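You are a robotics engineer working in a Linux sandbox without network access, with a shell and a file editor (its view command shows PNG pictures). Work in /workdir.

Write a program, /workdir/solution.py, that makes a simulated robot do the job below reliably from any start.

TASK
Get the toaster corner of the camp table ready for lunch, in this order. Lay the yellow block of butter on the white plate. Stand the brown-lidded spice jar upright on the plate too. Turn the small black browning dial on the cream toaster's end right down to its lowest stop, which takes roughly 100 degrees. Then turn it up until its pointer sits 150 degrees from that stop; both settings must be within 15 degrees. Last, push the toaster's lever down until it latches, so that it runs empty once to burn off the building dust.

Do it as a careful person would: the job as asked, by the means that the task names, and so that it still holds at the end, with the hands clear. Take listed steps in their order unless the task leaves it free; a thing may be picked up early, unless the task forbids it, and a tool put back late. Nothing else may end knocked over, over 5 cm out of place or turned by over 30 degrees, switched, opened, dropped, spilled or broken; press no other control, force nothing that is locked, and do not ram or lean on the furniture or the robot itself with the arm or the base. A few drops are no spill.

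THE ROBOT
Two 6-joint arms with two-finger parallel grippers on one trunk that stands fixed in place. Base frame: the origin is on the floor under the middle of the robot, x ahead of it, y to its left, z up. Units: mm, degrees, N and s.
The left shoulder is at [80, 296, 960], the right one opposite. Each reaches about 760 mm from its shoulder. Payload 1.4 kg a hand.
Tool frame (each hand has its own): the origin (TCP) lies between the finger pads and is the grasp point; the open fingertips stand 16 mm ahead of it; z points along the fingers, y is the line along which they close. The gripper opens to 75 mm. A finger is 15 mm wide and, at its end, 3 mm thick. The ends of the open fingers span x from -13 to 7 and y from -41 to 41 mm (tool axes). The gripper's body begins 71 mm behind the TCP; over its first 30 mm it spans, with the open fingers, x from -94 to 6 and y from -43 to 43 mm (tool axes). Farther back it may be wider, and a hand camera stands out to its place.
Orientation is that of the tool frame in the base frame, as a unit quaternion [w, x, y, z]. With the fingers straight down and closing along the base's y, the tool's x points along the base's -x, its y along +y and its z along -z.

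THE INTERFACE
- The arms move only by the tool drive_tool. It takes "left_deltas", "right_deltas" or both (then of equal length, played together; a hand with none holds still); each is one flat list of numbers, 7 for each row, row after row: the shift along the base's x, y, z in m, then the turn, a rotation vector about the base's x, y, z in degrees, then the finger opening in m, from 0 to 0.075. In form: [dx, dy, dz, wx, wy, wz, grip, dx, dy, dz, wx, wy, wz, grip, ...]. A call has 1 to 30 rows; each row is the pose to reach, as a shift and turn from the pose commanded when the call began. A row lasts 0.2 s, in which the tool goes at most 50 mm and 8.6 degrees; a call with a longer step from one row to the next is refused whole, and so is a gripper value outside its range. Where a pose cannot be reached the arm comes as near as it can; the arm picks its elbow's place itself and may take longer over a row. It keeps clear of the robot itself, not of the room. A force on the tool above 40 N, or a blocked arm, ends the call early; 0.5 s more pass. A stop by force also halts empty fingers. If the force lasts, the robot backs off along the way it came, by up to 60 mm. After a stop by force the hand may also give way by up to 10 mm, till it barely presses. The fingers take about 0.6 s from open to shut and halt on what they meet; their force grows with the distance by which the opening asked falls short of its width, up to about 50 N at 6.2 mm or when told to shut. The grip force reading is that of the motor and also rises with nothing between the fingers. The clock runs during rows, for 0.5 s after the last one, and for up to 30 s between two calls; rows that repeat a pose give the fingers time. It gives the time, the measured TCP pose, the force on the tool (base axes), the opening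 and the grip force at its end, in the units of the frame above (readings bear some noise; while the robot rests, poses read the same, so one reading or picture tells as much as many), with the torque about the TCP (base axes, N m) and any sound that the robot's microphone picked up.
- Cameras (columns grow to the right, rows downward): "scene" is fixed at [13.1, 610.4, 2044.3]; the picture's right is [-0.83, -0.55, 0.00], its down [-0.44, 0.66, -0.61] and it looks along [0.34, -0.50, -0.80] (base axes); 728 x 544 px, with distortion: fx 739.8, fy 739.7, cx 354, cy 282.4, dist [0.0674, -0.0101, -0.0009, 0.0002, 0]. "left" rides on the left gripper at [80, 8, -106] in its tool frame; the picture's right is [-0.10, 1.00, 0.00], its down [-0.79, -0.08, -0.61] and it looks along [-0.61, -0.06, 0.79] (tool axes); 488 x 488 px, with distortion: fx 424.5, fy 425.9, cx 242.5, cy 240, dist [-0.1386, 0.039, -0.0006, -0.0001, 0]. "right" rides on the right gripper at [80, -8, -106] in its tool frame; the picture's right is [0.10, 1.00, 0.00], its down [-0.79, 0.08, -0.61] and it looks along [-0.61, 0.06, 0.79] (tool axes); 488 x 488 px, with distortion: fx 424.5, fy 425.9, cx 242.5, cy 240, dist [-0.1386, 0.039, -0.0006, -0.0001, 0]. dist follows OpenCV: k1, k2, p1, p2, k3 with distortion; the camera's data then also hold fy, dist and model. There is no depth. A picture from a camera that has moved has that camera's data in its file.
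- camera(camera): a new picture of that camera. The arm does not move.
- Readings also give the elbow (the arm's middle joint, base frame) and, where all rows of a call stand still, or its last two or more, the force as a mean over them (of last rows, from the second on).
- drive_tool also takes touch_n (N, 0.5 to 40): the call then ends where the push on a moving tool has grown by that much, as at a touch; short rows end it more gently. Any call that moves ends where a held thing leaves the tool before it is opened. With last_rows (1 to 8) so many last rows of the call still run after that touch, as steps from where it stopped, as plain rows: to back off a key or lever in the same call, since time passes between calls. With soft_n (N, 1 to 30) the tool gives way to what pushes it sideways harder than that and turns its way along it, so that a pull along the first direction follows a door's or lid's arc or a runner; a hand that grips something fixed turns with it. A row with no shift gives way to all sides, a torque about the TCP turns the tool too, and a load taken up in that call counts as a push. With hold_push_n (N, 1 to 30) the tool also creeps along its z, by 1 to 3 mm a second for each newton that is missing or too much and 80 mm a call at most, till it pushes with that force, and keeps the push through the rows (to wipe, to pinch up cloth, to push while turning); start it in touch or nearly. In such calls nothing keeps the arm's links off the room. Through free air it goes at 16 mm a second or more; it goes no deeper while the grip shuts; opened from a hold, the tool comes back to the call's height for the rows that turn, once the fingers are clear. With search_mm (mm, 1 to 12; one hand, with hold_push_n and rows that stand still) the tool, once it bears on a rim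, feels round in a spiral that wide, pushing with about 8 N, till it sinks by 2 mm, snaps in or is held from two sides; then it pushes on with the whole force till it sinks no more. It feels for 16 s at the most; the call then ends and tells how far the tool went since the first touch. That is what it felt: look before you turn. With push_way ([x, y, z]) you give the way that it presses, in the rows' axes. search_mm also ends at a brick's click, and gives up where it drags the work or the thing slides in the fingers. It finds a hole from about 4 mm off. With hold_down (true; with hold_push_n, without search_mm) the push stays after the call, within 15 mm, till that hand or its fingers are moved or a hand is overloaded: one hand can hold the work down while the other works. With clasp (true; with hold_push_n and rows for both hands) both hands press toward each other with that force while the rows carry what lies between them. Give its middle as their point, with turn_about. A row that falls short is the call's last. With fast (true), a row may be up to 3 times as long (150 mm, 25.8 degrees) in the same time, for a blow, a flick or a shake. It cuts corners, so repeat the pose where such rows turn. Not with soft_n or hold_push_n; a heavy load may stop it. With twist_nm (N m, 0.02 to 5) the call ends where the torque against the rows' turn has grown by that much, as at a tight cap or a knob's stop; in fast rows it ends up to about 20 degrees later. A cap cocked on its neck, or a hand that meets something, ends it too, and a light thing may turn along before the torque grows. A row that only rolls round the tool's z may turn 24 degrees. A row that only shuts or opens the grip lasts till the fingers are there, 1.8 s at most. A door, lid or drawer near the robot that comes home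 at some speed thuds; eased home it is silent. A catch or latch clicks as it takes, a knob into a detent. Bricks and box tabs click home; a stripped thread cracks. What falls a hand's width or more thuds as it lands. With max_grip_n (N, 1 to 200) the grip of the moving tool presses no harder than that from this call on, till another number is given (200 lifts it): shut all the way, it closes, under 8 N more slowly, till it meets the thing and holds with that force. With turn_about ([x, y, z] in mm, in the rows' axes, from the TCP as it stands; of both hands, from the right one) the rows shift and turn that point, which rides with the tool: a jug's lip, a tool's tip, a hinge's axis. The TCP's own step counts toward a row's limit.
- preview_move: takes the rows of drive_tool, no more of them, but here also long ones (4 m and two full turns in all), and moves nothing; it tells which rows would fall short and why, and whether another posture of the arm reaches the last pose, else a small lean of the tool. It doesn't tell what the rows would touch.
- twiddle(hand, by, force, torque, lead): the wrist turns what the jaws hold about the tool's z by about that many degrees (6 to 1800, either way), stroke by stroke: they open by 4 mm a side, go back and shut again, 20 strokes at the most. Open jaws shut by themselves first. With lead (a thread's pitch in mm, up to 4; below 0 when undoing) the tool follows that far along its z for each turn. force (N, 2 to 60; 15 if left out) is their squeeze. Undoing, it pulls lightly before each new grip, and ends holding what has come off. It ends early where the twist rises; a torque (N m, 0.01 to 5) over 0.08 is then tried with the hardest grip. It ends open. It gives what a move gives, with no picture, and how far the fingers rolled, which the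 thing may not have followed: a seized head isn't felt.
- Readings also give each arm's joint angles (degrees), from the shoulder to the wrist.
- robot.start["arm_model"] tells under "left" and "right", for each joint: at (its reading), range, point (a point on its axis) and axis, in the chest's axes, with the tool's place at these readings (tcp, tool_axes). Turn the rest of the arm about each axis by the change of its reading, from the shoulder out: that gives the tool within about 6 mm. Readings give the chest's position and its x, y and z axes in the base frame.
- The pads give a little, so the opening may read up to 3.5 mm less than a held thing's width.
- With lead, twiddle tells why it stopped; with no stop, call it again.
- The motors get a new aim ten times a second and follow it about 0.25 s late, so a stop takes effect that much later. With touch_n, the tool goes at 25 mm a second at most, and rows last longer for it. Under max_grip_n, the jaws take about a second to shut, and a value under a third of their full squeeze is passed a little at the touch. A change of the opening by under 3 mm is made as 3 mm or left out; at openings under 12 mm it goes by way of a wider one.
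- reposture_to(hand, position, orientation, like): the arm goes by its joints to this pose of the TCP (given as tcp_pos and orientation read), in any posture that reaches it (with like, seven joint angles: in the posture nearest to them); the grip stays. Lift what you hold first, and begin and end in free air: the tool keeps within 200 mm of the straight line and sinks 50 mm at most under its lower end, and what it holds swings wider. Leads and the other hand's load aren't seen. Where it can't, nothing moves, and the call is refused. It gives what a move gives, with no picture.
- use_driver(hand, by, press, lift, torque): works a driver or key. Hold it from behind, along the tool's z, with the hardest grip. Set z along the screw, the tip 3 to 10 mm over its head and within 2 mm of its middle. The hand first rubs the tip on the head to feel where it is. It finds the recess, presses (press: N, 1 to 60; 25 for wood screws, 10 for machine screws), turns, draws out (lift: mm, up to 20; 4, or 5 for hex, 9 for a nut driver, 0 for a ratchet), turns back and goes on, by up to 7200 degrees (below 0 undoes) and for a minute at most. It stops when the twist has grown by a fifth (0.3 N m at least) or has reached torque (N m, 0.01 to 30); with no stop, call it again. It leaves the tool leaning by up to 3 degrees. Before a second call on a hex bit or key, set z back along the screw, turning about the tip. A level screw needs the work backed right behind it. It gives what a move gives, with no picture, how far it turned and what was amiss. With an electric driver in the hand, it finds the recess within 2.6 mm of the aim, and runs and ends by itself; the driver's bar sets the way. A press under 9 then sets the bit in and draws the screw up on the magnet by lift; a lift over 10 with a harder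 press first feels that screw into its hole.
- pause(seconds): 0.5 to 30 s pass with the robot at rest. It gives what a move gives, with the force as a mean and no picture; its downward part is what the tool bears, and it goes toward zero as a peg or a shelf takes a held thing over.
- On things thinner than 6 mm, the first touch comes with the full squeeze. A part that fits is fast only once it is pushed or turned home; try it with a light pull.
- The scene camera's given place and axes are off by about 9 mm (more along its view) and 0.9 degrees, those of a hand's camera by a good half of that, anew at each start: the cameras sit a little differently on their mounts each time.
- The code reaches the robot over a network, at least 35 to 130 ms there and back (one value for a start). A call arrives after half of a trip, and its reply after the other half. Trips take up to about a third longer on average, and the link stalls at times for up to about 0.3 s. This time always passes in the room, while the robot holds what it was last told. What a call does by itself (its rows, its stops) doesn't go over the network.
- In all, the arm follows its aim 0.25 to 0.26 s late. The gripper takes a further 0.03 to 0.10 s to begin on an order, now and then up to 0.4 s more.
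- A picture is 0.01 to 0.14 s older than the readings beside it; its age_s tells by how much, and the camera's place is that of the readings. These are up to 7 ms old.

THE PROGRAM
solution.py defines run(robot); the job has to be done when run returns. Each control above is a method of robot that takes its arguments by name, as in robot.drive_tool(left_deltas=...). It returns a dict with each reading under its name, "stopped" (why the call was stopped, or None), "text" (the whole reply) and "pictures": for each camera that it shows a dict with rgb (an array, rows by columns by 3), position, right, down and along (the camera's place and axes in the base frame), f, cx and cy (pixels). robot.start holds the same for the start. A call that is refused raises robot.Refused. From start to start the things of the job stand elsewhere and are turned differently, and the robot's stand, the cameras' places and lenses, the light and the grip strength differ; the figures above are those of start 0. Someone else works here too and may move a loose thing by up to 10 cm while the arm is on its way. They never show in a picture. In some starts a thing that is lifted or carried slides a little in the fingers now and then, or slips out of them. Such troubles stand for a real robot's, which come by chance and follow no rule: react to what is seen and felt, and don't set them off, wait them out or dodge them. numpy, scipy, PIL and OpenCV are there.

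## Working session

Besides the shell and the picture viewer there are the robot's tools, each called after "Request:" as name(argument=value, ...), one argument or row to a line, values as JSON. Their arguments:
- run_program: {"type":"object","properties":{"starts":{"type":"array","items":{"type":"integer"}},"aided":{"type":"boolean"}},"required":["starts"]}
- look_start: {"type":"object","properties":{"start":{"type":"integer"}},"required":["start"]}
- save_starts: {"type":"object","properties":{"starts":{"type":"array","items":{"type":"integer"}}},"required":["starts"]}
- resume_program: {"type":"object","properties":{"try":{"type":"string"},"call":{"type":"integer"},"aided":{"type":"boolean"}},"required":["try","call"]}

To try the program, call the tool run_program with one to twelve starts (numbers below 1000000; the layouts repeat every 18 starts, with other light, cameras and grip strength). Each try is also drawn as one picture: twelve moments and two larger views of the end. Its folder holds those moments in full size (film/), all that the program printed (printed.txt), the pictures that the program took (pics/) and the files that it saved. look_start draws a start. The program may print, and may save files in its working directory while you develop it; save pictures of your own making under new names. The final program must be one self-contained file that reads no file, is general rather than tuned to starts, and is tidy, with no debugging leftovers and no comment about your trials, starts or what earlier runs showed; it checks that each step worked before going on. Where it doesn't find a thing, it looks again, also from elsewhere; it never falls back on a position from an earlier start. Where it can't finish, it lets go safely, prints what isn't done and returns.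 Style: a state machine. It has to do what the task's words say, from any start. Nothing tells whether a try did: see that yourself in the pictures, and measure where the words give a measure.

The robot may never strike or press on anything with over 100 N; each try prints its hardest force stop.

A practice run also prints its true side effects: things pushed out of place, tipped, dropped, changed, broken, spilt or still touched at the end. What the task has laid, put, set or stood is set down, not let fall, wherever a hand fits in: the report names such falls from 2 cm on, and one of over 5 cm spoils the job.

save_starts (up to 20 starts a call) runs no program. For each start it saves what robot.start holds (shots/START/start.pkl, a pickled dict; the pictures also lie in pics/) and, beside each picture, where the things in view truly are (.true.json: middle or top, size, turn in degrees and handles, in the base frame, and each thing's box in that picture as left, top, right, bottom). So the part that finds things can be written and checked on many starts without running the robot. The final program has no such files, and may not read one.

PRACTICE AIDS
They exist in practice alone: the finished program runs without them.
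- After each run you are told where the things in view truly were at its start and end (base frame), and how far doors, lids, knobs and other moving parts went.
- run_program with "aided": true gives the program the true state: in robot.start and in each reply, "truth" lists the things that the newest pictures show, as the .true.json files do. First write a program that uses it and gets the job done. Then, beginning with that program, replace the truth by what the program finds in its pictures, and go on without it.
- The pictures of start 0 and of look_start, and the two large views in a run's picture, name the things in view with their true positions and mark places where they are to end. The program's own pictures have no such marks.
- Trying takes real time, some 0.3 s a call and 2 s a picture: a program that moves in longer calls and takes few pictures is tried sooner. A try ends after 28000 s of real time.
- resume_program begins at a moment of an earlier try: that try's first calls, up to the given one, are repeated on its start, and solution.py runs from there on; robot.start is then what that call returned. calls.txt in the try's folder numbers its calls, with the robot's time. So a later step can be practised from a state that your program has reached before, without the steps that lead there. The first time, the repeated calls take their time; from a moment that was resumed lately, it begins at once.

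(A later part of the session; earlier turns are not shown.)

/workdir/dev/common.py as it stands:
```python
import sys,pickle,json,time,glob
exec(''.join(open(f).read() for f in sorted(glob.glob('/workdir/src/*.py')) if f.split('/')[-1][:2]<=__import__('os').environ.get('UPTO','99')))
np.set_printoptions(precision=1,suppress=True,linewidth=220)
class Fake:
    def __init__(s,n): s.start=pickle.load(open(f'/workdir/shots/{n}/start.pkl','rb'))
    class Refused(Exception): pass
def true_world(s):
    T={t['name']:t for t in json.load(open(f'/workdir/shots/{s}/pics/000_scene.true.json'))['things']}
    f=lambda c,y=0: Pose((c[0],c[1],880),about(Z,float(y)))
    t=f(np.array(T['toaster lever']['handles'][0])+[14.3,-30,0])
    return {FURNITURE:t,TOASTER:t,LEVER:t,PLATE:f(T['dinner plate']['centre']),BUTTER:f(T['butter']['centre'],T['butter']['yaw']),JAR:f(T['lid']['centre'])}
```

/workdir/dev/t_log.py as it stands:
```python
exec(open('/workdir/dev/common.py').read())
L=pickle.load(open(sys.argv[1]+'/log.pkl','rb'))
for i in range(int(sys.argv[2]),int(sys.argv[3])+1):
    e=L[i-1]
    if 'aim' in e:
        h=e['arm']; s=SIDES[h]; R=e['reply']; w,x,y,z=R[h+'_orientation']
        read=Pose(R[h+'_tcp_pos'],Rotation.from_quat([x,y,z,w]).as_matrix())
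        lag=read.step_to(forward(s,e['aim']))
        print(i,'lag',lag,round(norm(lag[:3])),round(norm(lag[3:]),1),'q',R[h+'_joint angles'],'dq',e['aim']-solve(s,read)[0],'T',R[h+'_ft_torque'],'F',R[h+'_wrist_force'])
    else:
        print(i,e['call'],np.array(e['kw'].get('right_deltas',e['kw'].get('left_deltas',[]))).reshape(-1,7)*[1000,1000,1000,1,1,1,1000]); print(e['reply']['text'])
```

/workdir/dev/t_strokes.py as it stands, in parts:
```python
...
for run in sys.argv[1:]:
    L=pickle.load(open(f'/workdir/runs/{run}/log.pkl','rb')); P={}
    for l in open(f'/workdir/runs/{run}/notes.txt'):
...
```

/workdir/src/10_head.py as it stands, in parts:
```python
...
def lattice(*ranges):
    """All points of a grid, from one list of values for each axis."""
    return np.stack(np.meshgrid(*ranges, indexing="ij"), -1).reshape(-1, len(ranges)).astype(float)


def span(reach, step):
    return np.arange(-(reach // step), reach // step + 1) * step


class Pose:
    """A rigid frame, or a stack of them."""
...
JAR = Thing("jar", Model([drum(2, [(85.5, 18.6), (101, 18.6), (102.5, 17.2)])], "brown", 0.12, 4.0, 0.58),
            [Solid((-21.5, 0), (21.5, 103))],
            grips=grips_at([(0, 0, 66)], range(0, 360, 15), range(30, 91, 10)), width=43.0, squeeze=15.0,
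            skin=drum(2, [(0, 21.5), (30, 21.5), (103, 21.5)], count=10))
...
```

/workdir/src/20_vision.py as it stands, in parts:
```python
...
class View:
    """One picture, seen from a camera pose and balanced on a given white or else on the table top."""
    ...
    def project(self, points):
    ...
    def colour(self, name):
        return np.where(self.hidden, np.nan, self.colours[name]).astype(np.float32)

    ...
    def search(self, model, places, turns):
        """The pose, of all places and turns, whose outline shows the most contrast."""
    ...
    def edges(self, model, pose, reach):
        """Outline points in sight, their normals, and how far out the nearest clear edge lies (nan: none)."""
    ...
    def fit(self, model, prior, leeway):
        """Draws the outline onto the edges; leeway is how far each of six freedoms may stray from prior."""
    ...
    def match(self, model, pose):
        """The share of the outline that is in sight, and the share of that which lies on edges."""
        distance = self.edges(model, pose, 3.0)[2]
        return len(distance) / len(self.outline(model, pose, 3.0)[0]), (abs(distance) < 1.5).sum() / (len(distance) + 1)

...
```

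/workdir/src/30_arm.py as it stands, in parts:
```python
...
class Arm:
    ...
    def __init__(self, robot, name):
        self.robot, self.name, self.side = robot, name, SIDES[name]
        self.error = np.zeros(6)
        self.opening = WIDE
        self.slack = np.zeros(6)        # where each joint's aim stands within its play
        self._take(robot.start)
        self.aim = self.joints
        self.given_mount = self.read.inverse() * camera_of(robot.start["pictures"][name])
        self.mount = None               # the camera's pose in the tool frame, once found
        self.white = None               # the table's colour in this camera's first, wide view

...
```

Request:
run_program(
  starts=[1,2,6,11],
)

```text
start 1: the program ran to its end; ended at 452 s after 214 calls; force stops 0; side effects: none; picture: runs/016_start1/film.png
truly, at the start (base frame, mm): butter middle [546.0, -80.0, 898.0], turned -129.0 degrees; dinner plate middle [498.0, 170.0, 892.0], turned 175.0 degrees; spice jar middle [443.0, -101.0, 930.0], turned 147.0 degrees; toaster browning dial middle [662.0, -30.0, 918.0], turned to 100.0 degrees (shut 0.0, open 250.0); toaster lever middle [771.0, 0.0, 1006.0], slid to -0.0 (shut 0.0, open 76.0); microwave power dial middle [380.0, 377.0, 1074.0], turned to 180.0 degrees (shut 0.0, open 180.0); lid middle [443.0, -101.0, 974.0], turned 147.0 degrees; microwave door middle [408.0, 606.0, 1021.0], turned to 0.0 degrees (shut 0.0, open 100.0); toaster cancel button middle [665.0, 30.0, 918.0], slid to -0.0 (shut 0.0, open 2.0); green hand towel middle [689.0, -522.0, 913.0], its own corners [[818.0, -349.0, 913.0], [576.0, -346.0, 913.0], [567.0, -687.0, 913.0], [810.0, -690.0, 913.0]], 100% lying open
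truly, at the end (base frame, mm): butter middle [478.0, 196.0, 904.0], turned -130.0 degrees; dinner plate middle [498.0, 170.0, 892.0], turned 175.0 degrees; spice jar middle [529.0, 152.0, 936.0], turned 149.0 degrees; toaster browning dial middle [661.0, -29.0, 918.0], turned to 150.3 degrees (shut 0.0, open 250.0); toaster lever middle [771.0, 0.0, 931.0], slid to 75.4 (shut 0.0, open 76.0); microwave timer dial middle [380.0, 377.0, 977.0], turned to 0.0 degrees (shut 0.0, open 300.0); microwave power dial middle [380.0, 377.0, 1074.0], turned to 180.0 degrees (shut 0.0, open 180.0); lid middle [529.0, 152.0, 981.0], turned 149.0 degrees; microwave door middle [408.0, 606.0, 1021.0], turned to 0.0 degrees (shut 0.0, open 100.0)
truly, parts that move: toaster browning dial turns from 0 (shut) to 250 (open) degrees: 100 at the start, -0 to 150.6 on the way, 150.3 at the end; toaster lever slides from 0 (shut) to 76 (open) mm: -0 at the start, -0 to 75.4 on the way, 75.4 at the end; microwave power dial turns from 0 (shut) to 180 (open) degrees: 180 at the start, 180 to 180 on the way, 180 at the end; microwave door turns from 0 (shut) to 100 (open) degrees: 0 at the start, 0 to 0 on the way, 0 at the end; toaster cancel button slides from 0 (shut) to 2 (open) mm: -0 at the start, -0 to -0 on the way, -0 at the end; microwave timer dial turns from 0 (shut) to 300 (open) degrees: 0 at the start, 0 to 0 on the way, 0 at the end
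done: butter laid on the plate
PICK: the jar is not in sight where it was
done: spice jar stood on the plate
done: dial turned down to its stop
done: dial turned up by 150 degrees
PRESS_LEVER: the right arm was stopped: stopped in row 3 (right hand): the arm was blocked (hand on something outside); the commanded pose is now the measured one
CHECK_LEVER: the lever has come up again
done: lever latched

start 2: the program ran to its end; ended at 494 s after 230 calls; force stops 0; side effects: none; picture: runs/016_start2/film.png
truly, at the start (base frame, mm): butter middle [453.0, -17.0, 898.0], turned -126.0 degrees; dinner plate middle [510.0, 230.0, 892.0], turned 180.0 degrees; spice jar middle [451.0, -152.0, 930.0], turned -156.0 degrees; toaster browning dial middle [662.0, 20.0, 918.0], turned to 100.0 degrees (shut 0.0, open 250.0); toaster lever middle [771.0, 50.0, 1006.0], slid to -0.0 (shut 0.0, open 76.0); lid middle [451.0, -152.0, 974.0], turned -156.0 degrees; green hand towel middle [689.0, -472.0, 913.0], its own corners [[818.0, -299.0, 913.0], [576.0, -296.0, 913.0], [567.0, -637.0, 913.0], [810.0, -640.0, 913.0]], 100% lying open; toaster cancel button middle [665.0, 80.0, 918.0], slid to -0.0 (shut 0.0, open 2.0)
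truly, at the end (base frame, mm): butter middle [502.0, 257.0, 904.0], turned -162.0 degrees; dinner plate middle [510.0, 230.0, 892.0], turned 180.0 degrees; spice jar middle [519.0, 201.0, 936.0], turned -154.0 degrees; toaster browning dial middle [661.0, 21.0, 918.0], turned to 150.1 degrees (shut 0.0, open 250.0); toaster lever middle [771.0, 51.0, 931.0], slid to 75.4 (shut 0.0, open 76.0); lid middle [519.0, 201.0, 981.0], turned -154.0 degrees
truly, parts that move: toaster browning dial turns from 0 (shut) to 250 (open) degrees: 100 at the start, -0 to 155.7 on the way, 150.1 at the end; toaster lever slides from 0 (shut) to 76 (open) mm: -0 at the start, -0 to 75.4 on the way, 75.4 at the end; toaster cancel button slides from 0 (shut) to 2 (open) mm: -0 at the start, -0 to -0 on the way, -0 at the end; microwave timer dial turns from 0 (shut) to 300 (open) degrees: 0 at the start, 0 to 0 on the way, 0 at the end; microwave power dial turns from 0 (shut) to 180 (open) degrees: 180 at the start, 180 to 180 on the way, 180 at the end; microwave door turns from 0 (shut) to 100 (open) degrees: 0 at the start, 0 to 0 on the way, 0 at the end
done: butter laid on the plate
done: spice jar stood on the plate
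REACH_DIAL: the left hand has met something
DIAL_DOWN: the left hand has met something
done: dial turned down to its stop
done: dial turned up by 150 degrees
done: lever latched

start 6: the program ran to its end; ended at 396 s after 181 calls; force stops 0; side effects: none; picture: runs/016_start6/film.png
truly, at the start (base frame, mm): butter middle [493.0, -107.0, 898.0], turned 67.0 degrees; dinner plate middle [473.0, 115.0, 892.0], turned -3.0 degrees; spice jar middle [518.0, -208.0, 930.0], turned 145.0 degrees; toaster browning dial middle [662.0, -30.0, 918.0], turned to 100.0 degrees (shut 0.0, open 250.0); toaster lever middle [771.0, 0.0, 1006.0], slid to -0.0 (shut 0.0, open 76.0); microwave power dial middle [380.0, 377.0, 1074.0], turned to 180.0 degrees (shut 0.0, open 180.0); lid middle [518.0, -208.0, 974.0], turned 145.0 degrees; microwave door middle [408.0, 606.0, 1021.0], turned to 0.0 degrees (shut 0.0, open 100.0); toaster cancel button middle [665.0, 30.0, 918.0], slid to -0.0 (shut 0.0, open 2.0); green hand towel middle [689.0, -522.0, 913.0], its own corners [[818.0, -349.0, 913.0], [576.0, -346.0, 913.0], [567.0, -687.0, 913.0], [810.0, -690.0, 913.0]], 100% lying open
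truly, at the end (base frame, mm): butter middle [455.0, 145.0, 904.0], turned 30.0 degrees; dinner plate middle [473.0, 115.0, 892.0], turned -3.0 degrees; spice jar middle [501.0, 90.0, 936.0], turned -126.0 degrees; toaster browning dial middle [661.0, -28.0, 918.0], turned to 150.5 degrees (shut 0.0, open 250.0); toaster lever middle [771.0, 1.0, 931.0], slid to 75.4 (shut 0.0, open 76.0); microwave timer dial middle [380.0, 377.0, 977.0], turned to 0.0 degrees (shut 0.0, open 300.0); microwave power dial middle [380.0, 377.0, 1074.0], turned to 180.0 degrees (shut 0.0, open 180.0); lid middle [501.0, 90.0, 981.0], turned -126.0 degrees; microwave door middle [408.0, 606.0, 1021.0], turned to 0.0 degrees (shut 0.0, open 100.0)
truly, parts that move: toaster browning dial turns from 0 (shut) to 250 (open) degrees: 100 at the start, 0 to 150.7 on the way, 150.5 at the end; toaster lever slides from 0 (shut) to 76 (open) mm: -0 at the start, -0 to 75.4 on the way, 75.4 at the end; microwave power dial turns from 0 (shut) to 180 (open) degrees: 180 at the start, 180 to 180 on the way, 180 at the end; microwave door turns from 0 (shut) to 100 (open) degrees: 0 at the start, 0 to 0 on the way, 0 at the end; toaster cancel button slides from 0 (shut) to 2 (open) mm: -0 at the start, -0 to -0 on the way, -0 at the end; microwave timer dial turns from 0 (shut) to 300 (open) degrees: 0 at the start, 0 to 0 on the way, 0 at the end
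PICK: the butter is not in sight where it was
done: butter laid on the plate
PICK: the jar is not in sight where it was
done: spice jar stood on the plate
done: dial turned down to its stop
done: dial turned up by 150 degrees
done: lever latched

start 11: the program ran to its end; ended at 466 s after 207 calls; force stops 0; side effects: spice jar tipped; picture: runs/016_start11/film.png
truly, at the start (base frame, mm): butter middle [538.0, -125.0, 898.0], turned -29.0 degrees; dinner plate middle [495.0, 162.0, 892.0], turned 91.0 degrees; spice jar middle [438.0, -139.0, 930.0], turned -136.0 degrees; toaster browning dial middle [662.0, 20.0, 918.0], turned to 100.0 degrees (shut 0.0, open 250.0); toaster lever middle [771.0, 50.0, 1006.0], slid to -0.0 (shut 0.0, open 76.0); lid middle [438.0, -139.0, 974.0], turned -136.0 degrees; green hand towel middle [689.0, -472.0, 913.0], its own corners [[818.0, -299.0, 913.0], [576.0, -296.0, 913.0], [567.0, -637.0, 913.0], [810.0, -640.0, 913.0]], 100% lying open; toaster cancel button middle [665.0, 80.0, 918.0], slid to -0.0 (shut 0.0, open 2.0)
truly, at the end (base frame, mm): butter middle [489.0, 187.0, 904.0], turned -1.0 degrees; dinner plate middle [495.0, 162.0, 892.0], turned 91.0 degrees; spice jar middle [443.0, 101.0, 917.0], turned 81.0 degrees; toaster browning dial middle [662.0, 20.0, 918.0], turned to 100.0 degrees (shut 0.0, open 250.0); toaster lever middle [771.0, 50.0, 1006.0], slid to -0.0 (shut 0.0, open 76.0); microwave timer dial middle [380.0, 426.0, 977.0], turned to 0.0 degrees (shut 0.0, open 300.0); microwave power dial middle [380.0, 426.0, 1074.0], turned to 180.0 degrees (shut 0.0, open 180.0); lid middle [483.0, 119.0, 907.0], turned 81.0 degrees
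truly, parts that move: toaster browning dial turns from 0 (shut) to 250 (open) degrees: 100 at the start, 100 to 100 on the way, 100 at the end; toaster lever slides from 0 (shut) to 76 (open) mm: -0 at the start, -0 to -0 on the way, -0 at the end; toaster cancel button slides from 0 (shut) to 2 (open) mm: -0 at the start, -0 to -0 on the way, -0 at the end; microwave door turns from 0 (shut) to 100 (open) degrees: 0 at the start, 0 to 0 on the way, 0 at the end; microwave power dial turns from 0 (shut) to 180 (open) degrees: 180 at the start, 180 to 180 on the way, 180 at the end; microwave timer dial turns from 0 (shut) to 300 (open) degrees: 0 at the start, 0 to 0 on the way, 0 at the end
done: butter laid on the plate
SET_DOWN: the right hand has met something
SURVEY: the jar is nowhere in sight
SURVEY: the jar is nowhere in sight
PICK: the jar is not in sight where it was
PICK: the jar is not in sight where it was
PICK: the jar is not in sight where it was
SURVEY: the jar is nowhere in sight
not done: spice jar stood on the plate; dial turned down to its stop; dial turned up by 150 degrees; lever latched
```

```bash
cd /workdir; cat > dev/tr.sh <<'EOF'
#!/bin/sh
# tr.sh RUN BEFORE AFTER [N]: notes around the first N troubles
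grep -m ${4:-20} -B${2:-8} -A${3:-2} -E "TROUBLE in (pick|carry|replan|set_down|reach|dial|press|check|survey|orient|park|recover)" /workdir/runs/$1/notes.txt | sed 's/dq \[[^]]*\]//; s/array//g; s/  */ /g' | cut -c1-170
EOF
chmod +x dev/tr.sh; dev/tr.sh 016_start11 24 22 1
```

```text
[71] locate dark 3 (([677.1, 35.5, 879.9]), 0.5, [1.0, 0.93])
[71] locate bright 1 (([501.7, 179.1, 883.5]), -1.0, [0.88, 0.99])
[71] locate brown 1 (([ 446.8, -120.6, 882.1]), 0.3, [1.0, 0.97])
[71] locate yellow 1 (([497.4, 193.5, 879.5]), 0.0, [1.0, 0.99])
[71] == PICK jar right 25 goal [502.2 133.5 886. ]
[73] r t161 n32 at [ 391. -155. 978.] off [ 0.2 -0. -5.4 -0.4 1. 0.1] strain [ 0.2 -0.4 -0. -0.4 -0.1 0.1] F [ 1. -1. 3.] gap 74.9 0.0
[74] locate brown 1 (([ 441.6, -117.9, 888. ]), 0.3, [1.0, 0.99])
[74] correct right by [ 6.1 -4.2 -7.7 -0.1 0.3 0. ] error [12.4 13.4 -7.6 -1.2 1.5 0.6]
[75] r t162 n1 at [ 398. -150. 982.] off [-0.8 0.3 3.2 0.1 -0.5 0.5] strain [ 0.3 0. 0. -0.2 0.4 0.4] F [-0. -2. -4.] gap 74.9 0.1
[76] r t163 n4 at [ 423. -134. 959.] off [-1.4 0.8 -2.5 0.1 0.2 -0. ] strain [ 0.1 -0. -0.4 0.2 0.2 0.1] F [-2. -2. -2.] gap 74.9 0.1
[77] locate brown 1 (([ 447.9, -122.6, 880.2]), 0.3, [1.0, 0.9])
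[77] correct right by [-0.3 0.7 -0. -0.2 0.3 0. ] error [12.1 14.1 -7.6 -1.4 1.8 0.6]
[78] r t164 n3 at [ 447. -123. 945.] off [ 0.3 -0.6 -1.1 0. 0.2 -0.1] strain [ 0.2 -0.4 -0.3 0.4 0.3 -0.1] F [-4. -2. -0.] gap 74.9 0.0
[79] r t169 n8 at [ 448. -122. 946.] off [ 0.6 0.2 1.3 0. -0.2 0. ] strain [ 0.2 -0.3 -0.2 0.3 0.3 -0. ] F [-3. -0. 0.] gap 41.3 11.3
[80] r t171 n5 at [ 445. -123. 990.] off [-1.8 -0.5 1.1 0.1 -0.3 0.1] strain [ 0.2 0.3 -0.7 0.6 0.3 0. ] F [ 1. -1. -0.] gap 38.2 11.2
[81] locate bright 1 (([501.7, 179.1, 883.5]), -1.1, [0.88, 0.99])
[81] locate yellow 1 (([497.1, 194. , 881. ]), 0.1, [1.0, 0.99])
[81] == CARRY
[82] r t176 n20 at [500. 132. 982.] off [-2. -1.2 -7.3 -1.1 0.6 0.1] strain [ 0.1 -0. -1. 0. 0.1 0.2] F [-5. -5. -0.] gap 38.2 11.0
[83] r t176 n1 at [503. 135. 989.] off [ 0.5 1.5 -0.2 0.3 0.3 0.1] strain [ 0.1 -0.3 -0.5 -0.2 0.5 -0. ] F [-3. -2. -3.] gap 38.2 10.4
[84] locate bright 1 (([501.6, 179.1, 883.6]), -1.3, [0.69, 0.99])
[84] locate yellow 1 (([497.4, 193.5, 879.1]), -0.1, [0.93, 0.98])
[85] == SET_DOWN
[86] r t178 n3 at [506. 138. 981.] off [ 3.7 4.5 15.3 1.9 -2.3 -0.2] strain [ 0. 0.2 -0.1 1.9 -0.1 0.1] F [3. 2. 2.] gap 38.2 11.0
[86] TROUBLE in set_down the right hand has met something
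[86] TROUBLE in set_down the right hand has met something
[86] == RECOVER
[86] == REPLAN
[86] == CARRY
[87] r t179 n4 at [497. 128. 978.] off [ -5.2 -5.1 -10.5 -1.9 2.1 0.1] strain [ 0.1 0.1 -0.2 -0.7 0.2 -0. ] F [-1. -2. 0.] gap 38.2 10.9
[88] r t180 n1 at [502. 133. 986.] off [-0.5 -0.1 -2.5 -0.2 0.2 0.2] strain [ 0.1 -0. -0.5 -0.6 0.3 0.1] F [-4. -6. -2.] gap 38.2 10.8
[89] locate bright 1 (([501.5, 179.1, 883.8]), -1.3, [0.69, 0.99])
[89] locate yellow 1 (([497.6, 193.2, 878.3]), -0.2, [0.95, 0.98])
[90] == SET_DOWN
[91] r t182 n3 at [506. 137. 980.] off [ 4. 3.5 13.7 1.4 -1.9 0.1] strain [0. 0.4 0.3 0.8 0. 0.4] F [2. 2. 4.] gap 38.2 10.6
[92] r t183 n2 at [501. 132. 961.] off [-0.9 -1.5 -4.5 0.1 0.6 -0.2] strain [ 0.1 0.4 -0.4 1. 0.2 -0. ] F [1. 2. 2.] gap 38.2 10.7
[93] r t184 n1 at [501. 133. 963.] off [-1.3 -0.6 -3.3 -0.5 0.5 0.1] strain [ 0.1 0.2 -0.4 0.5 0.2 -0.1] F [ 3. 4. -1.] gap 38.2 11.0
[94] r t184 n1 at [502. 132. 962.] off [-0. -1.5 -3.5 -0.4 0.3 -0.2] strain [ 0.2 0.1 -0.7 0.4 0.1 -0.1] F [ 5. 4. -1.] gap 38.2 10.9
[95] r t186 n3 at [502. 135. 957.] off [-0.3 1.5 2.8 0.1 -0.1 0. ] strain [ 0. 0.1 -0.2 0.1 -0. -0.1] F [-1. -3. 1.] gap 38.2 10.6
[96] r t187 n3 at [504. 134. 952.] off [ 1.9 0.4 3. 0.4 -0.4 -0.1] strain [ 0.1 0.1 0.1 0.3 -0. -0.1] F [-0. 1. 3.] gap 38.2 10.1
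[97] r t188 n3 at [501. 133. 942.] off [-1. -0.5 -2.2 -0.2 0. 0.2] strain [ 0.1 0.2 -0.5 0.7 0.1 0.1] F [-3. -3. 0.] gap 38.2 10.7
[98] r t189 n3 at [502. 133. 934.] off [-0.4 -0.7 -0.5 -0.4 0.1 -0.4] strain [-0. 0.1 -0.3 0.2 -0.5 -0. ] F [-0. 0. 2.] gap 38.2 10.8
[99] r t190 n3 at [503. 133. 925.] off [ 0.9 -0.8 -0.5 -0. 0.3 0.1] strain [ 0.2 0. -0. -0.2 -0.1 -0.1] F [2. 4. 1.] gap 38.2 10.7
[100] r t192 n3 at [502. 135. 921.] off [-0.6 1.7 3.9 0.4 -0.5 0.2] strain [-0. 0.4 -0.2 0.4 -0.2 0. ] F [-2. -4. 2.] gap 38.2 10.9
[101] r t193 n3 at [505. 134. 920.] off [ 2.5 0.9 7.2 0.9 -0.8 0.1] strain [ 0.2 0.8 -0.2 1.2 0.1 0.2] F [-1. -1. 3.] gap 38.2 11.1
[102] r t194 n2 at [506. 134. 923.] off [ 1.6 -0.5 2.6 0. -0.5 -0.5] strain [ 0.2 0.9 -0. 1.3 -0.5 0.2] F [0. 0. 1.] gap 74.9 0.0
[103] r t198 n11 at [440. 99. 973.] off [ -6.2 -2.2 -16. -1.9 2.2 0.5] strain [-0. 0.1 -0.6 -0.3 -0. -0.1] F [ 2. 0. -0.] gap 74.9 0.1
```

```bash
cd /workdir; COLS=3 python3 dev/overlay.py runs/016_start11 /tmp/o.png 77 85 90 81 84 89; dev/tr.sh 016_start1 8 12 3; dev/tr.sh 016_start2 8 3;  dev/tr.sh 016_start6 4 12
```

```text
[60] locate yellow 1 (([475. , 184.1, 881.1]), 50.4, [1.0, 0.98])
[60] == PICK jar left 23 goal [522.5 134.4 886. ]
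[63] l t160 n61 at [ 376. -102. 979.] off [-0.1 -2.4 -4.4 0.3 0.3 -0.2] strain [-0.1 -0.3 0.1 0. -0. -0.2] F [-3. 5. -1.] gap 75.0 0.2
[64] locate brown 1 (([ 434. , -114.7, 878.2]), -0.4, [1.0, 0.99])
[64] correct left by [ 5.1 -1.9 1.8 -0. -0. 0. ] error [ -1.7 -20.7 -3.2 -2.2 -2.5 0.5]
[65] l t160 n1 at [ 386. -101. 978.] off [ 0.9 1. -0.8 0.3 -0.2 0.1] strain [-0.1 -0.3 -0.1 0.1 -0.2 0. ] F [ 1. -4. 2.] gap 75.0 0.1
[66] l t162 n4 at [ 414. -108. 961.] off [ 0.4 1.2 0.4 -0.1 0.1 -0.1] strain [ 0.1 -0. -0.3 0.1 0.2 0.1] F [-5. 6. -1.] gap 75.0 0.1
[67] locate brown 1 None
[67] TROUBLE in pick the jar is not in sight where it was
[67] == RECOVER
[68] l t163 n2 at [ 414. -108. 962.] off [ 1.1 0.3 -0.8 0.1 -0.1 0.1] strain [ 0. -0. -0.3 0.2 -0.1 0.1] F [-3. 4. -2.] gap 75.0 0.0
[69] l t165 n9 at [ 352. -90. 1010.] off [ 0.1 0.8 1.3 -0.2 0. -0.1] strain [ 0.2 0.3 -0.5 0.3 0.2 0.2] F [ 3. -5. 1.] gap 75.0 0.0
[69] == PARK
[71] l t178 n59 at [176. 280. 985.] off [ 0.4 0.4 1.1 0.3 -0.7 0.3] strain [-0.1 0.8 -0.5 0.4 -0.3 -0.2] F [ 2. -2. 0.] gap 75.0 0.0
[71] == SURVEY
[72] locate dark 3 (([667.6, -46. , 878.4]), -0.6, [1.0, 0.96])
[72] locate bright 1 (([489.7, 146.9, 890.5]), -2.0, [1.0, 0.99])
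[72] locate brown 1 (([ 438.4, -117.4, 882. ]), -1.3, [1.0, 0.96])
[72] locate yellow 1 (([474.9, 183.9, 881.4]), 50.3, [1.0, 0.96])
[72] == PICK jar left 23 goal [522.5 134.3 886. ]
[74] l t192 n60 at [377. -99. 977.] off [ 0. -0.5 -6. 1. 0.8 -0.1] strain [-0.1 -0.2 0.3 -0.6 -0.1 -0.2] F [-2. 6. -1.] gap 75.0 0.1
--
[177] r t372 n3 at [ 641. -14. 1051.] off [ 1.9 3.1 10.5 1.1 -2.2 0.2] strain [-0.2 0.6 0. 1.7 -0. 0.1] F [8. 4. 4.] gap 0.0 40.2
[178] r t373 n3 at [ 643. -18. 1050.] off [ 3.7 -0.7 10.5 1.1 -1.8 -0.4] strain [-0.1 0.8 0.4 3.1 -0.3 -0. ] F [-4. -3. 3.] gap 0.0 40.1
[179] r t374 n3 at [ 640. -16. 1048.] off [ 0.7 1.6 10.2 0.6 -1.2 0.1] strain [-0.2 1.2 0.9 3.6 -0.4 0.1] F [1. 1. 4.] gap 0.0 40.4
[180] r t375 n3 at [ 640. -18. 1038.] off [ 0.5 -0.7 2.5 0.5 -0.6 -0.2] strain [-0.1 1.6 0.2 4.7 -0.5 -0.1] F [-7. -4. 2.] gap 0.0 40.1
[181] r t376 n3 at [ 641. -16. 1038.] off [ 1.4 1.6 11.6 0.8 -1.2 0.2] strain [-0.1 2. 1. 4.9 -0.4 -0. ] F [-0. 0. 5.] gap 0.0 40.0
[182] r t377 n3 at [ 641. -17. 1031.] off [ 1.5 0.1 5.3 0.6 -1.2 -0.5] strain [-0.2 2.2 0.8 6.2 -1. -0.1] F [-0. 1. 6.] gap 0.0 40.0
[183] r t379 n3 at [ 641. -17. 1027.] off [ 2.1 0.4 7.2 0.6 -1. 0.1] strain [-0.1 2.3 1.2 6.8 -0.8 0. ] F [-4. -2. 5.] gap 0.0 40.1
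[184] TROUBLE in follow the right arm was stopped: stopped in row 3 (right hand): the arm was blocked (hand on something outside); the commanded pose is now the measured 
[184] TROUBLE in press_lever the right arm was stopped: stopped in row 3 (right hand): the arm was blocked (hand on something outside); the commanded pose is now the meas
[184] == RECOVER
[185] r t382 n2 at [ 643. -16. 1036.] off [ -4.4 -3.2 -12.4 -2. 2.5 0.2] strain [ 0. 0. -0.3 -2.7 0.2 0.4] F [ 0. -0. 2.] gap 74.7 0.0
[186] r t384 n8 at [ 566. -21. 1042.] off [ -3.3 0.1 -16.5 -1.1 2.4 0.3] strain [-0. -0.7 -0.8 -4.4 0.6 -0.1] F [6. 3. 0.] gap 74.7 0.0
[186] == PARK
[189] r t398 n61 at [ 172. -314. 986.] off [ 2.4 -1.4 -8.7 -1. -1.2 1. ] strain [-0.7 0.6 -3.4 1.6 -0.2 0.5] F [1. 3. 1.] gap 74.7 0.0
[189] == CHECK_LEVER
[190] locate dark 1 (([668.8, -47. , 879.9]), -0.8, [1.0, 0.8])
[190] locate dark 1 None
[190] TROUBLE in check_lever the lever has come up again
[190] == RECOVER
[191] r t399 n2 at [ 172. -315. 986.] off [ 0. -0.1 -0.1 -0.1 -0. -0. ] strain [-0.8 0.6 -3.4 1.6 -0.4 0.4] F [1. 1. 1.] gap 74.7 0.1
[191] == PARK
[191] == SURVEY
[192] locate dark 3 (([667.6, -45.3, 878.4]), -0.8, [1.0, 0.96])
[192] locate bright 1 (([489.7, 146.9, 890.6]), -2.2, [1.0, 0.99])
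[192] locate brown 1 (([528.5, 140.1, 881.6]), -0.1, [1.0, 0.95])
[192] locate yellow 1 (([474.9, 183.3, 882.3]), 49.8, [0.8, 0.95])
[192] == REACH_LEVER
[195] r t414 n63 at [598. -27. 983.] off [ 4.8 -6. -6.1 -0.5 0.9 -0. ] strain [ 0. -0.7 0.5 -0. 0.3 0.9] F [-9. -7. -3.] gap 74.7 0.1
[196] locate dark 4 (([667.9, -46.5, 880. ]), -0.8, [1.0, 0.92])
[196] correct right by [-0.1 -0.1 0.3 -0. 0.3 0. ] error [ -7. -13.2 7.9 -3.7 -4.6 1.2]
[87] locate bright 1 (([496.7, 214.6, 886.9]), -0.8, [0.66, 0.92])
[87] locate brown 1 (([508.8, 184.4, 886. ]), -1.8, [1.0, 0.97])
[87] locate yellow 1 (([495.9, 236.3, 872.1]), 18.3, [0.86, 0.75])
[87] == REACH_DIAL
[90] l t207 n77 at [583. -20. 940.] off [ 3.5 3.3 -5.6 0.3 0.6 0.1] strain [-0. 0.1 0.3 -0.3 0.2 -0.4] F [-6. 8. 0.] gap 74.6 0.1
[91] locate dark 3 (([655.6, -6. , 878.5]), 1.4, [0.54, 0.96])
[91] correct left by [ 4.3 11.3 -0.7 -0.2 -1.8 -0.9] error [ -2.1 -16.9 -2.5 -2. -0.8 2.3]
[92] l t208 n4 at [621. -4. 929.] off [-1.9 1. 1.2 0.4 0.3 -0.1] strain [-0. 1.3 -2.1 0.7 0.2 -0. ] F [-8. 7. -1.] gap 37.6 0.1
[92] TROUBLE in reach_dial the left hand has met something
[92] == RECOVER
[93] l t209 n2 at [621. -4. 928.] off [ 0.4 -0. -0.3 -0. 0. 0. ] strain [-0. 1.1 -1.8 0.6 0.2 0. ] F [-6. 5. -0.] gap 74.6 0.2
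[94] l t211 n8 at [558. -32. 960.] off [ 1.5 -1.3 -5.4 0.1 0.4 0. ] strain [ 0. -0.1 -0.4 -0.1 0.4 -0.3] F [ 5. -4. -1.] gap 74.6 0.1
--
[104] locate dark 3 (([663.3, 5.7, 878.7]), 0.4, [0.9, 0.99])
[104] correct left by [-1.6 -1.7 1.2 -0.1 -0.2 0.1] error [ -3.7 -18.7 -2.6 -2.1 -1.3 2.2]
[104] pointer 99.75455022747846
[105] l t252 n12 at [641. 5. 917.] off [ 1.3 1.2 -0.5 0.2 0.4 0.1] strain [ 0.1 0.3 -0.6 -0.5 0.2 -0.1] F [-3. 3. 2.] gap 37.6 0.1
[106] locate dark 3 (([659.5, -1. , 880. ]), 1.0, [0.75, 0.97])
[106] correct left by [ 2.1 4.9 -0.1 0.3 -0.6 -0.5] error [ -1.7 -13.8 -2.7 -1.8 -1.9 1.7]
[106] pointer 99.18888053675848
[107] l t253 n1 at [644. 2. 922.] off [ 0. -2.1 4.1 -0.2 -0.3 -0.1] strain [-0. -1.5 3.8 -2.4 0. -0. ] F [-2. 2. 1.] gap 37.6 0.0
[107] TROUBLE in dial_down the left hand has met something
[107] == RECOVER
[108] l t255 n2 at [645. 4. 933.] off [ 0.5 2.1 11.4 -0.2 -1. 0.6] strain [ 0.1 -0.8 3.9 -1.7 -0.6 0.8] F [-2. 1. 2.] gap 74.6 0.0
[109] l t257 n8 at [576. -28. 935.] off [ -2.7 2.4 -17.9 0.3 1. -0.6] strain [ 0.1 -0.2 -0.5 0.6 0.2 0.1] F [ 7. -6. -2.] gap 74.6 0.1
[15] locate yellow 1 (([496.6, -96.4, 877.7]), 68.1, [1.0, 0.98])
[15] == PICK butter right 19 goal [ 446.6 -110.5 880. ]
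[17] r t61 n53 at [ 489. -123. 972.] off [ 2.4 -1.8 -1.1 -0.3 -0.4 0.1] strain [ 0.1 0.2 -0.1 0.3 0. 0. ] F [-7. -1. -2.] gap 74.9 0.1
[18] locate yellow 1 None
[18] TROUBLE in pick the butter is not in sight where it was
[18] == RECOVER
[19] r t62 n2 at [ 489. -123. 972.] off [ 0.8 -0.3 -0.1 0. 0.2 0.1] strain [ 0.1 0.2 -0.1 0.2 0. 0. ] F [-4. -2. -1.] gap 74.9 0.0
[19] == PARK
[21] r t74 n53 at [ 177. -294. 982.] off [-1.1 0.3 0.8 0.2 -0.1 -0.1] strain [ 0.3 0.5 -0. -0. 0.3 0.1] F [1. 1. 1.] gap 74.9 0.0
[21] == SURVEY
[22] locate dark 3 (([670.2, -17.6, 881. ]), 0.7, [1.0, 0.97])
[22] locate bright 1 (([471.4, 120.8, 887.1]), -1.1, [1.0, 0.98])
[22] locate brown 1 (([ 519.8, -198.9, 880.3]), -0.6, [1.0, 0.96])
[22] locate yellow 1 (([592.7, -86.4, 879.7]), 67.1, [0.82, 0.98])
[22] == PICK butter right 3 goal [459.5 150.1 886. ]
[25] r t94 n63 at [ 568. -144. 959.] off [ 1.1 2.4 -3. -0.4 0.1 0.2] strain [-0. -0.4 0.9 -0.3 -0.1 0.1] F [ 1. 0. -0.] gap 74.9 0.1
[26] locate yellow 1 (([597. , -85.1, 875.2]), 66.9, [1.0, 0.78])
--
[56] r t148 n1 at [ 461. -198. 972.] off [-1.9 -0.6 -6.1 -0.5 0.6 0.1] strain [ 0.1 -0.2 -0.3 -0.6 0.2 0.1] F [ 0. -1. 3.] gap 74.5 0.0
[57] r t149 n1 at [ 463. -197. 981.] off [ 0.6 0.2 2.6 0.3 -0.5 -0.2] strain [-0. 0.1 -0.3 -0.3 -0. -0.1] F [ 1. 0. -2.] gap 74.5 0.1
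[58] r t151 n4 at [ 495. -197. 961.] off [ 1.4 0.5 -0.2 -0.1 -0.3 -0. ] strain [-0.1 -0.2 -0.3 0.3 -0.2 -0. ] F [-4. -1. -0.] gap 74.5 0.0
[59] locate brown 1 None
[59] TROUBLE in pick the jar is not in sight where it was
[59] == RECOVER
[60] r t152 n2 at [ 495. -197. 961.] off [-0.6 -0.5 -0.9 0.1 -0. 0.1] strain [-0.1 -0.2 -0.3 0.3 -0.2 -0. ] F [-4. -1. -0.] gap 74.5 0.0
[61] r t154 n9 at [ 429. -196. 1012.] off [-0.2 -0.3 4.1 0.1 -0.4 0.3] strain [ 0.1 0.3 -0. -0. 0.2 0.3] F [2. 0. 1.] gap 74.5 0.0
[61] == PARK
[63] r t162 n34 at [ 183. -292. 990.] off [-0.7 -0.5 1.1 0. -0.3 -0.3] strain [ 0.4 0.7 0.1 -0.2 0.2 0.3] F [-1. 2. -2.] gap 74.5 0.2
[63] == SURVEY
[64] locate dark 3 (([670.2, -17.6, 881. ]), 0.7, [1.0, 0.97])
[64] locate bright 1 (([471.4, 120.8, 887.2]), -1.0, [1.0, 0.98])
[64] locate brown 1 (([ 519.1, -199. , 880.6]), -1.3, [1.0, 0.96])
[64] locate yellow 1 (([455.1, 157.8, 883.4]), 30.3, [1.0, 0.98])
[64] == PICK jar right 25 goal [497.5 101.9 886. ]
[66] r t172 n36 at [ 453. -195. 975.] off [-1.6 1.8 -8.7 -0.1 1.2 0.5] strain [ 0.3 -0.1 -0.4 -0.1 0.6 0.2] F [-3. -2. 0.] gap 74.5 0.1
```

View /tmp/o.png

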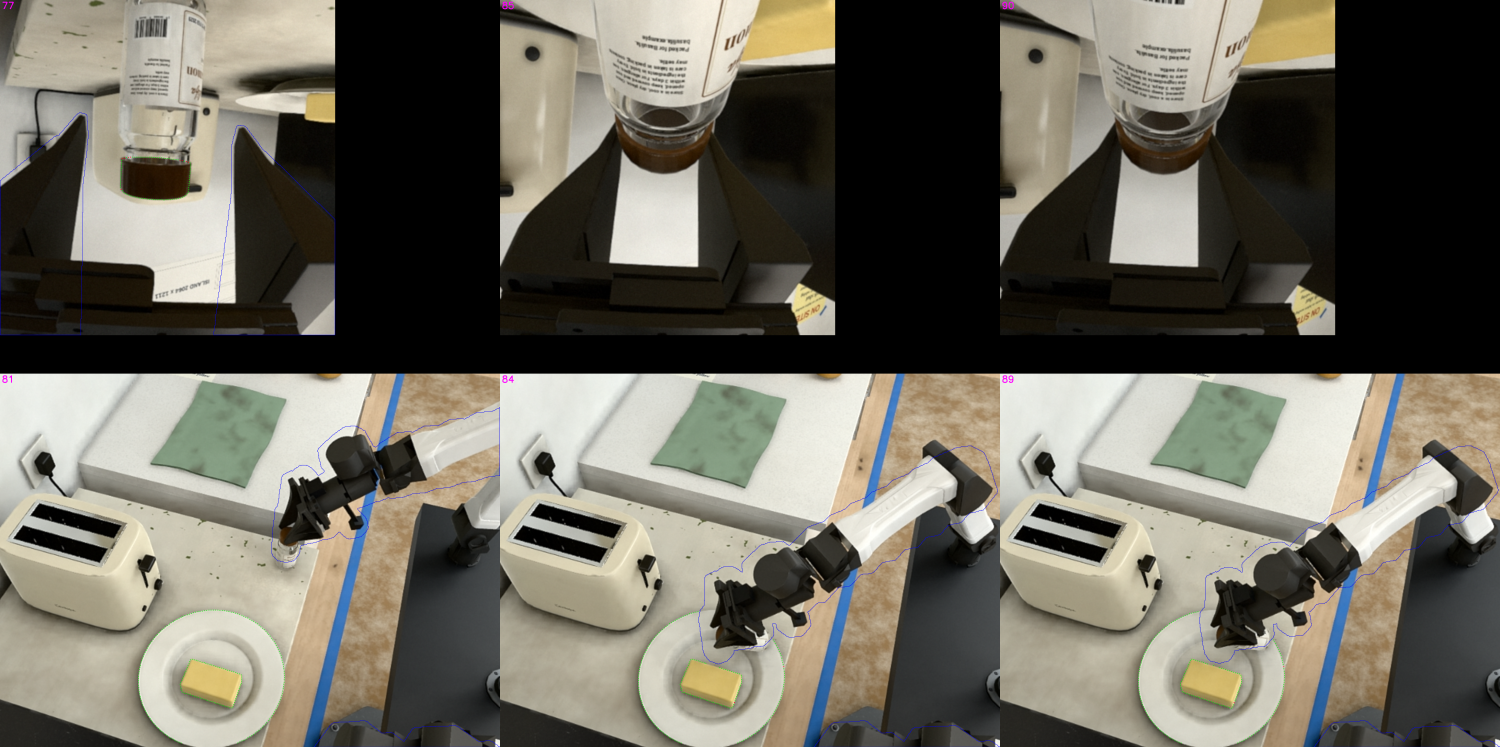

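```bash
cd /workdir; ls -ld --time-style=full-iso runs/016* | cut -c30-; python3 dev/t_log.py runs/016_start1 181 186 | grep -vE "^(left|right|chest)" | cut -c1-200; cat > dev/t_close.py <<'EOF'
exec(open('/workdir/dev/common.py').read())
ims=[]
for run,i,exp in (('016_start1',67,Pose((438.4,-117.3,880))),('016_start6',59,Pose((519,-199,880))),('016_start11',77,Pose((447,-122,880)))):
    L=pickle.load(open(f'/workdir/runs/{run}/log.pkl','rb'))
    e=L[i-1]; pic=list(e['reply']['pictures'].values())[0]
    parts,col,con,pose,cam,hid=e['fits'][0]
    v=View(pic,Pose(*cam),e['white']); v.hidden=hid; m=JAR.model
    across=span(12,2.8); places=exp.p+lattice(across,across,[0])@v.camera.R.T
    rough=v.search(m,places,[exp.R]); print('rough',rough and rough.p)
    p=v.fit(m,rough or exp,(20,20,12,.3,.3,.1)); print(p.p,np.round(v.match(m,p),2).tolist())
    y=np.clip(np.nan_to_num(v.colour('brown'))*400+120,0,255).astype(np.uint8); im=np.dstack([y]*3).copy()
    pts,n,d=v.edges(m,p,3.0)
    for q,dd in zip(v.project(p(pts)),d): cv2.circle(im,tuple(q.round().astype(int)),1,(0,255,0) if abs(dd)<1.5 else (0,0,255) if np.isnan(dd) else (255,0,0),-1)
    ims.append(np.vstack([pic['rgb'].astype(np.uint8)[60:400,:,::-1],im[60:400]]))
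cv2.imwrite('/tmp/c.png',np.hstack(ims))
EOF
python3 dev/t_close.py
```

```text
 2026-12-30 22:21:02.023376651 +0000 runs/016_start1
 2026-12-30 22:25:59.659389205 +0000 runs/016_start11
 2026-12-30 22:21:43.487378400 +0000 runs/016_start2
 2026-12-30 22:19:56.451373885 +0000 runs/016_start6
181 lag [-10.2  -4.8 -56.6  -4.7   7.4   0.7] 58 8.8 q [32.6, 43.1, 0.0, 63.3, 1.5, 117.0, 13.2] dq [-0.   2.7  1.5  4.5 -0.6 -0.3] T [-0.03, 0.02, -0.02] F [-0.2, 0.5, 5.2]
182 lag [-13.7  -8.9 -63.8  -5.5   9.3   0.4] 66 10.8 q [32.7, 43.4, 0.0, 64.3, 0.4, 117.8, 13.4] dq [-0.2  2.9  1.3  6.7 -0.7  0.1] T [-0.01, -0.08, 0.07] F [-0.3, 0.9, 5.9]
183 lag [-14.9 -10.  -68.9  -5.9   9.8   0.8] 71 11.5 q [32.5, 43.6, 0.0, 64.9, -0.3, 117.1, 13.2] dq [-0.3  3.   1.7  6.6 -1.1 -0.2] T [0.06, -0.08, -0.08] F [-4.5, -1.5, 4.8]
184 drive_tool [[ -1.4   1.2  -3.   -0.1   0.1  -0.2   0. ]
 [ -3.1   1.7  -6.6  -0.2   0.3  -0.3   0. ]
 [ -4.1   1.3 -10.5  -0.3   0.6  -0.4   0. ]]
time: 380.2
stops so far: 1
stopped in row 3 (right hand): the arm was blocked (hand on something outside); the commanded pose is now the measured one
185 lag [ 4.4  3.2 12.4  2.  -2.5 -0.2] 14 3.2 q [32.6, 42.9, 0.0, 65.5, -2.4, 117.4, 13.3] dq [ 0.   0.  -0.3 -2.7  0.2  0.4] T [0.06, -0.09, -0.05] F [0.3, -0.5, 1.7]
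186 lag [ 5.5  3.4 33.3  3.9 -5.3 -0.7] 34 6.6 q [37.1, 27.4, 0.0, 86.9, -4.7, 121.2, 15.2] dq [ 0.2 -1.4 -0.3 -4.8  0.9  0.1] T [-0.02, 0.06, 0.09] F [5.5, 3.2, 0.1]
rough [ 438.4 -117.3  880. ]
[ 446.  -117.4  879.4] [1.0, 0.81]
rough [ 518.6 -198.8  882.8]
[ 525.6 -200.1  882.1] [1.0, 0.58]
rough [ 448.1 -124.4  883. ]
[ 447.9 -122.6  880.2] [1.0, 0.9]
```

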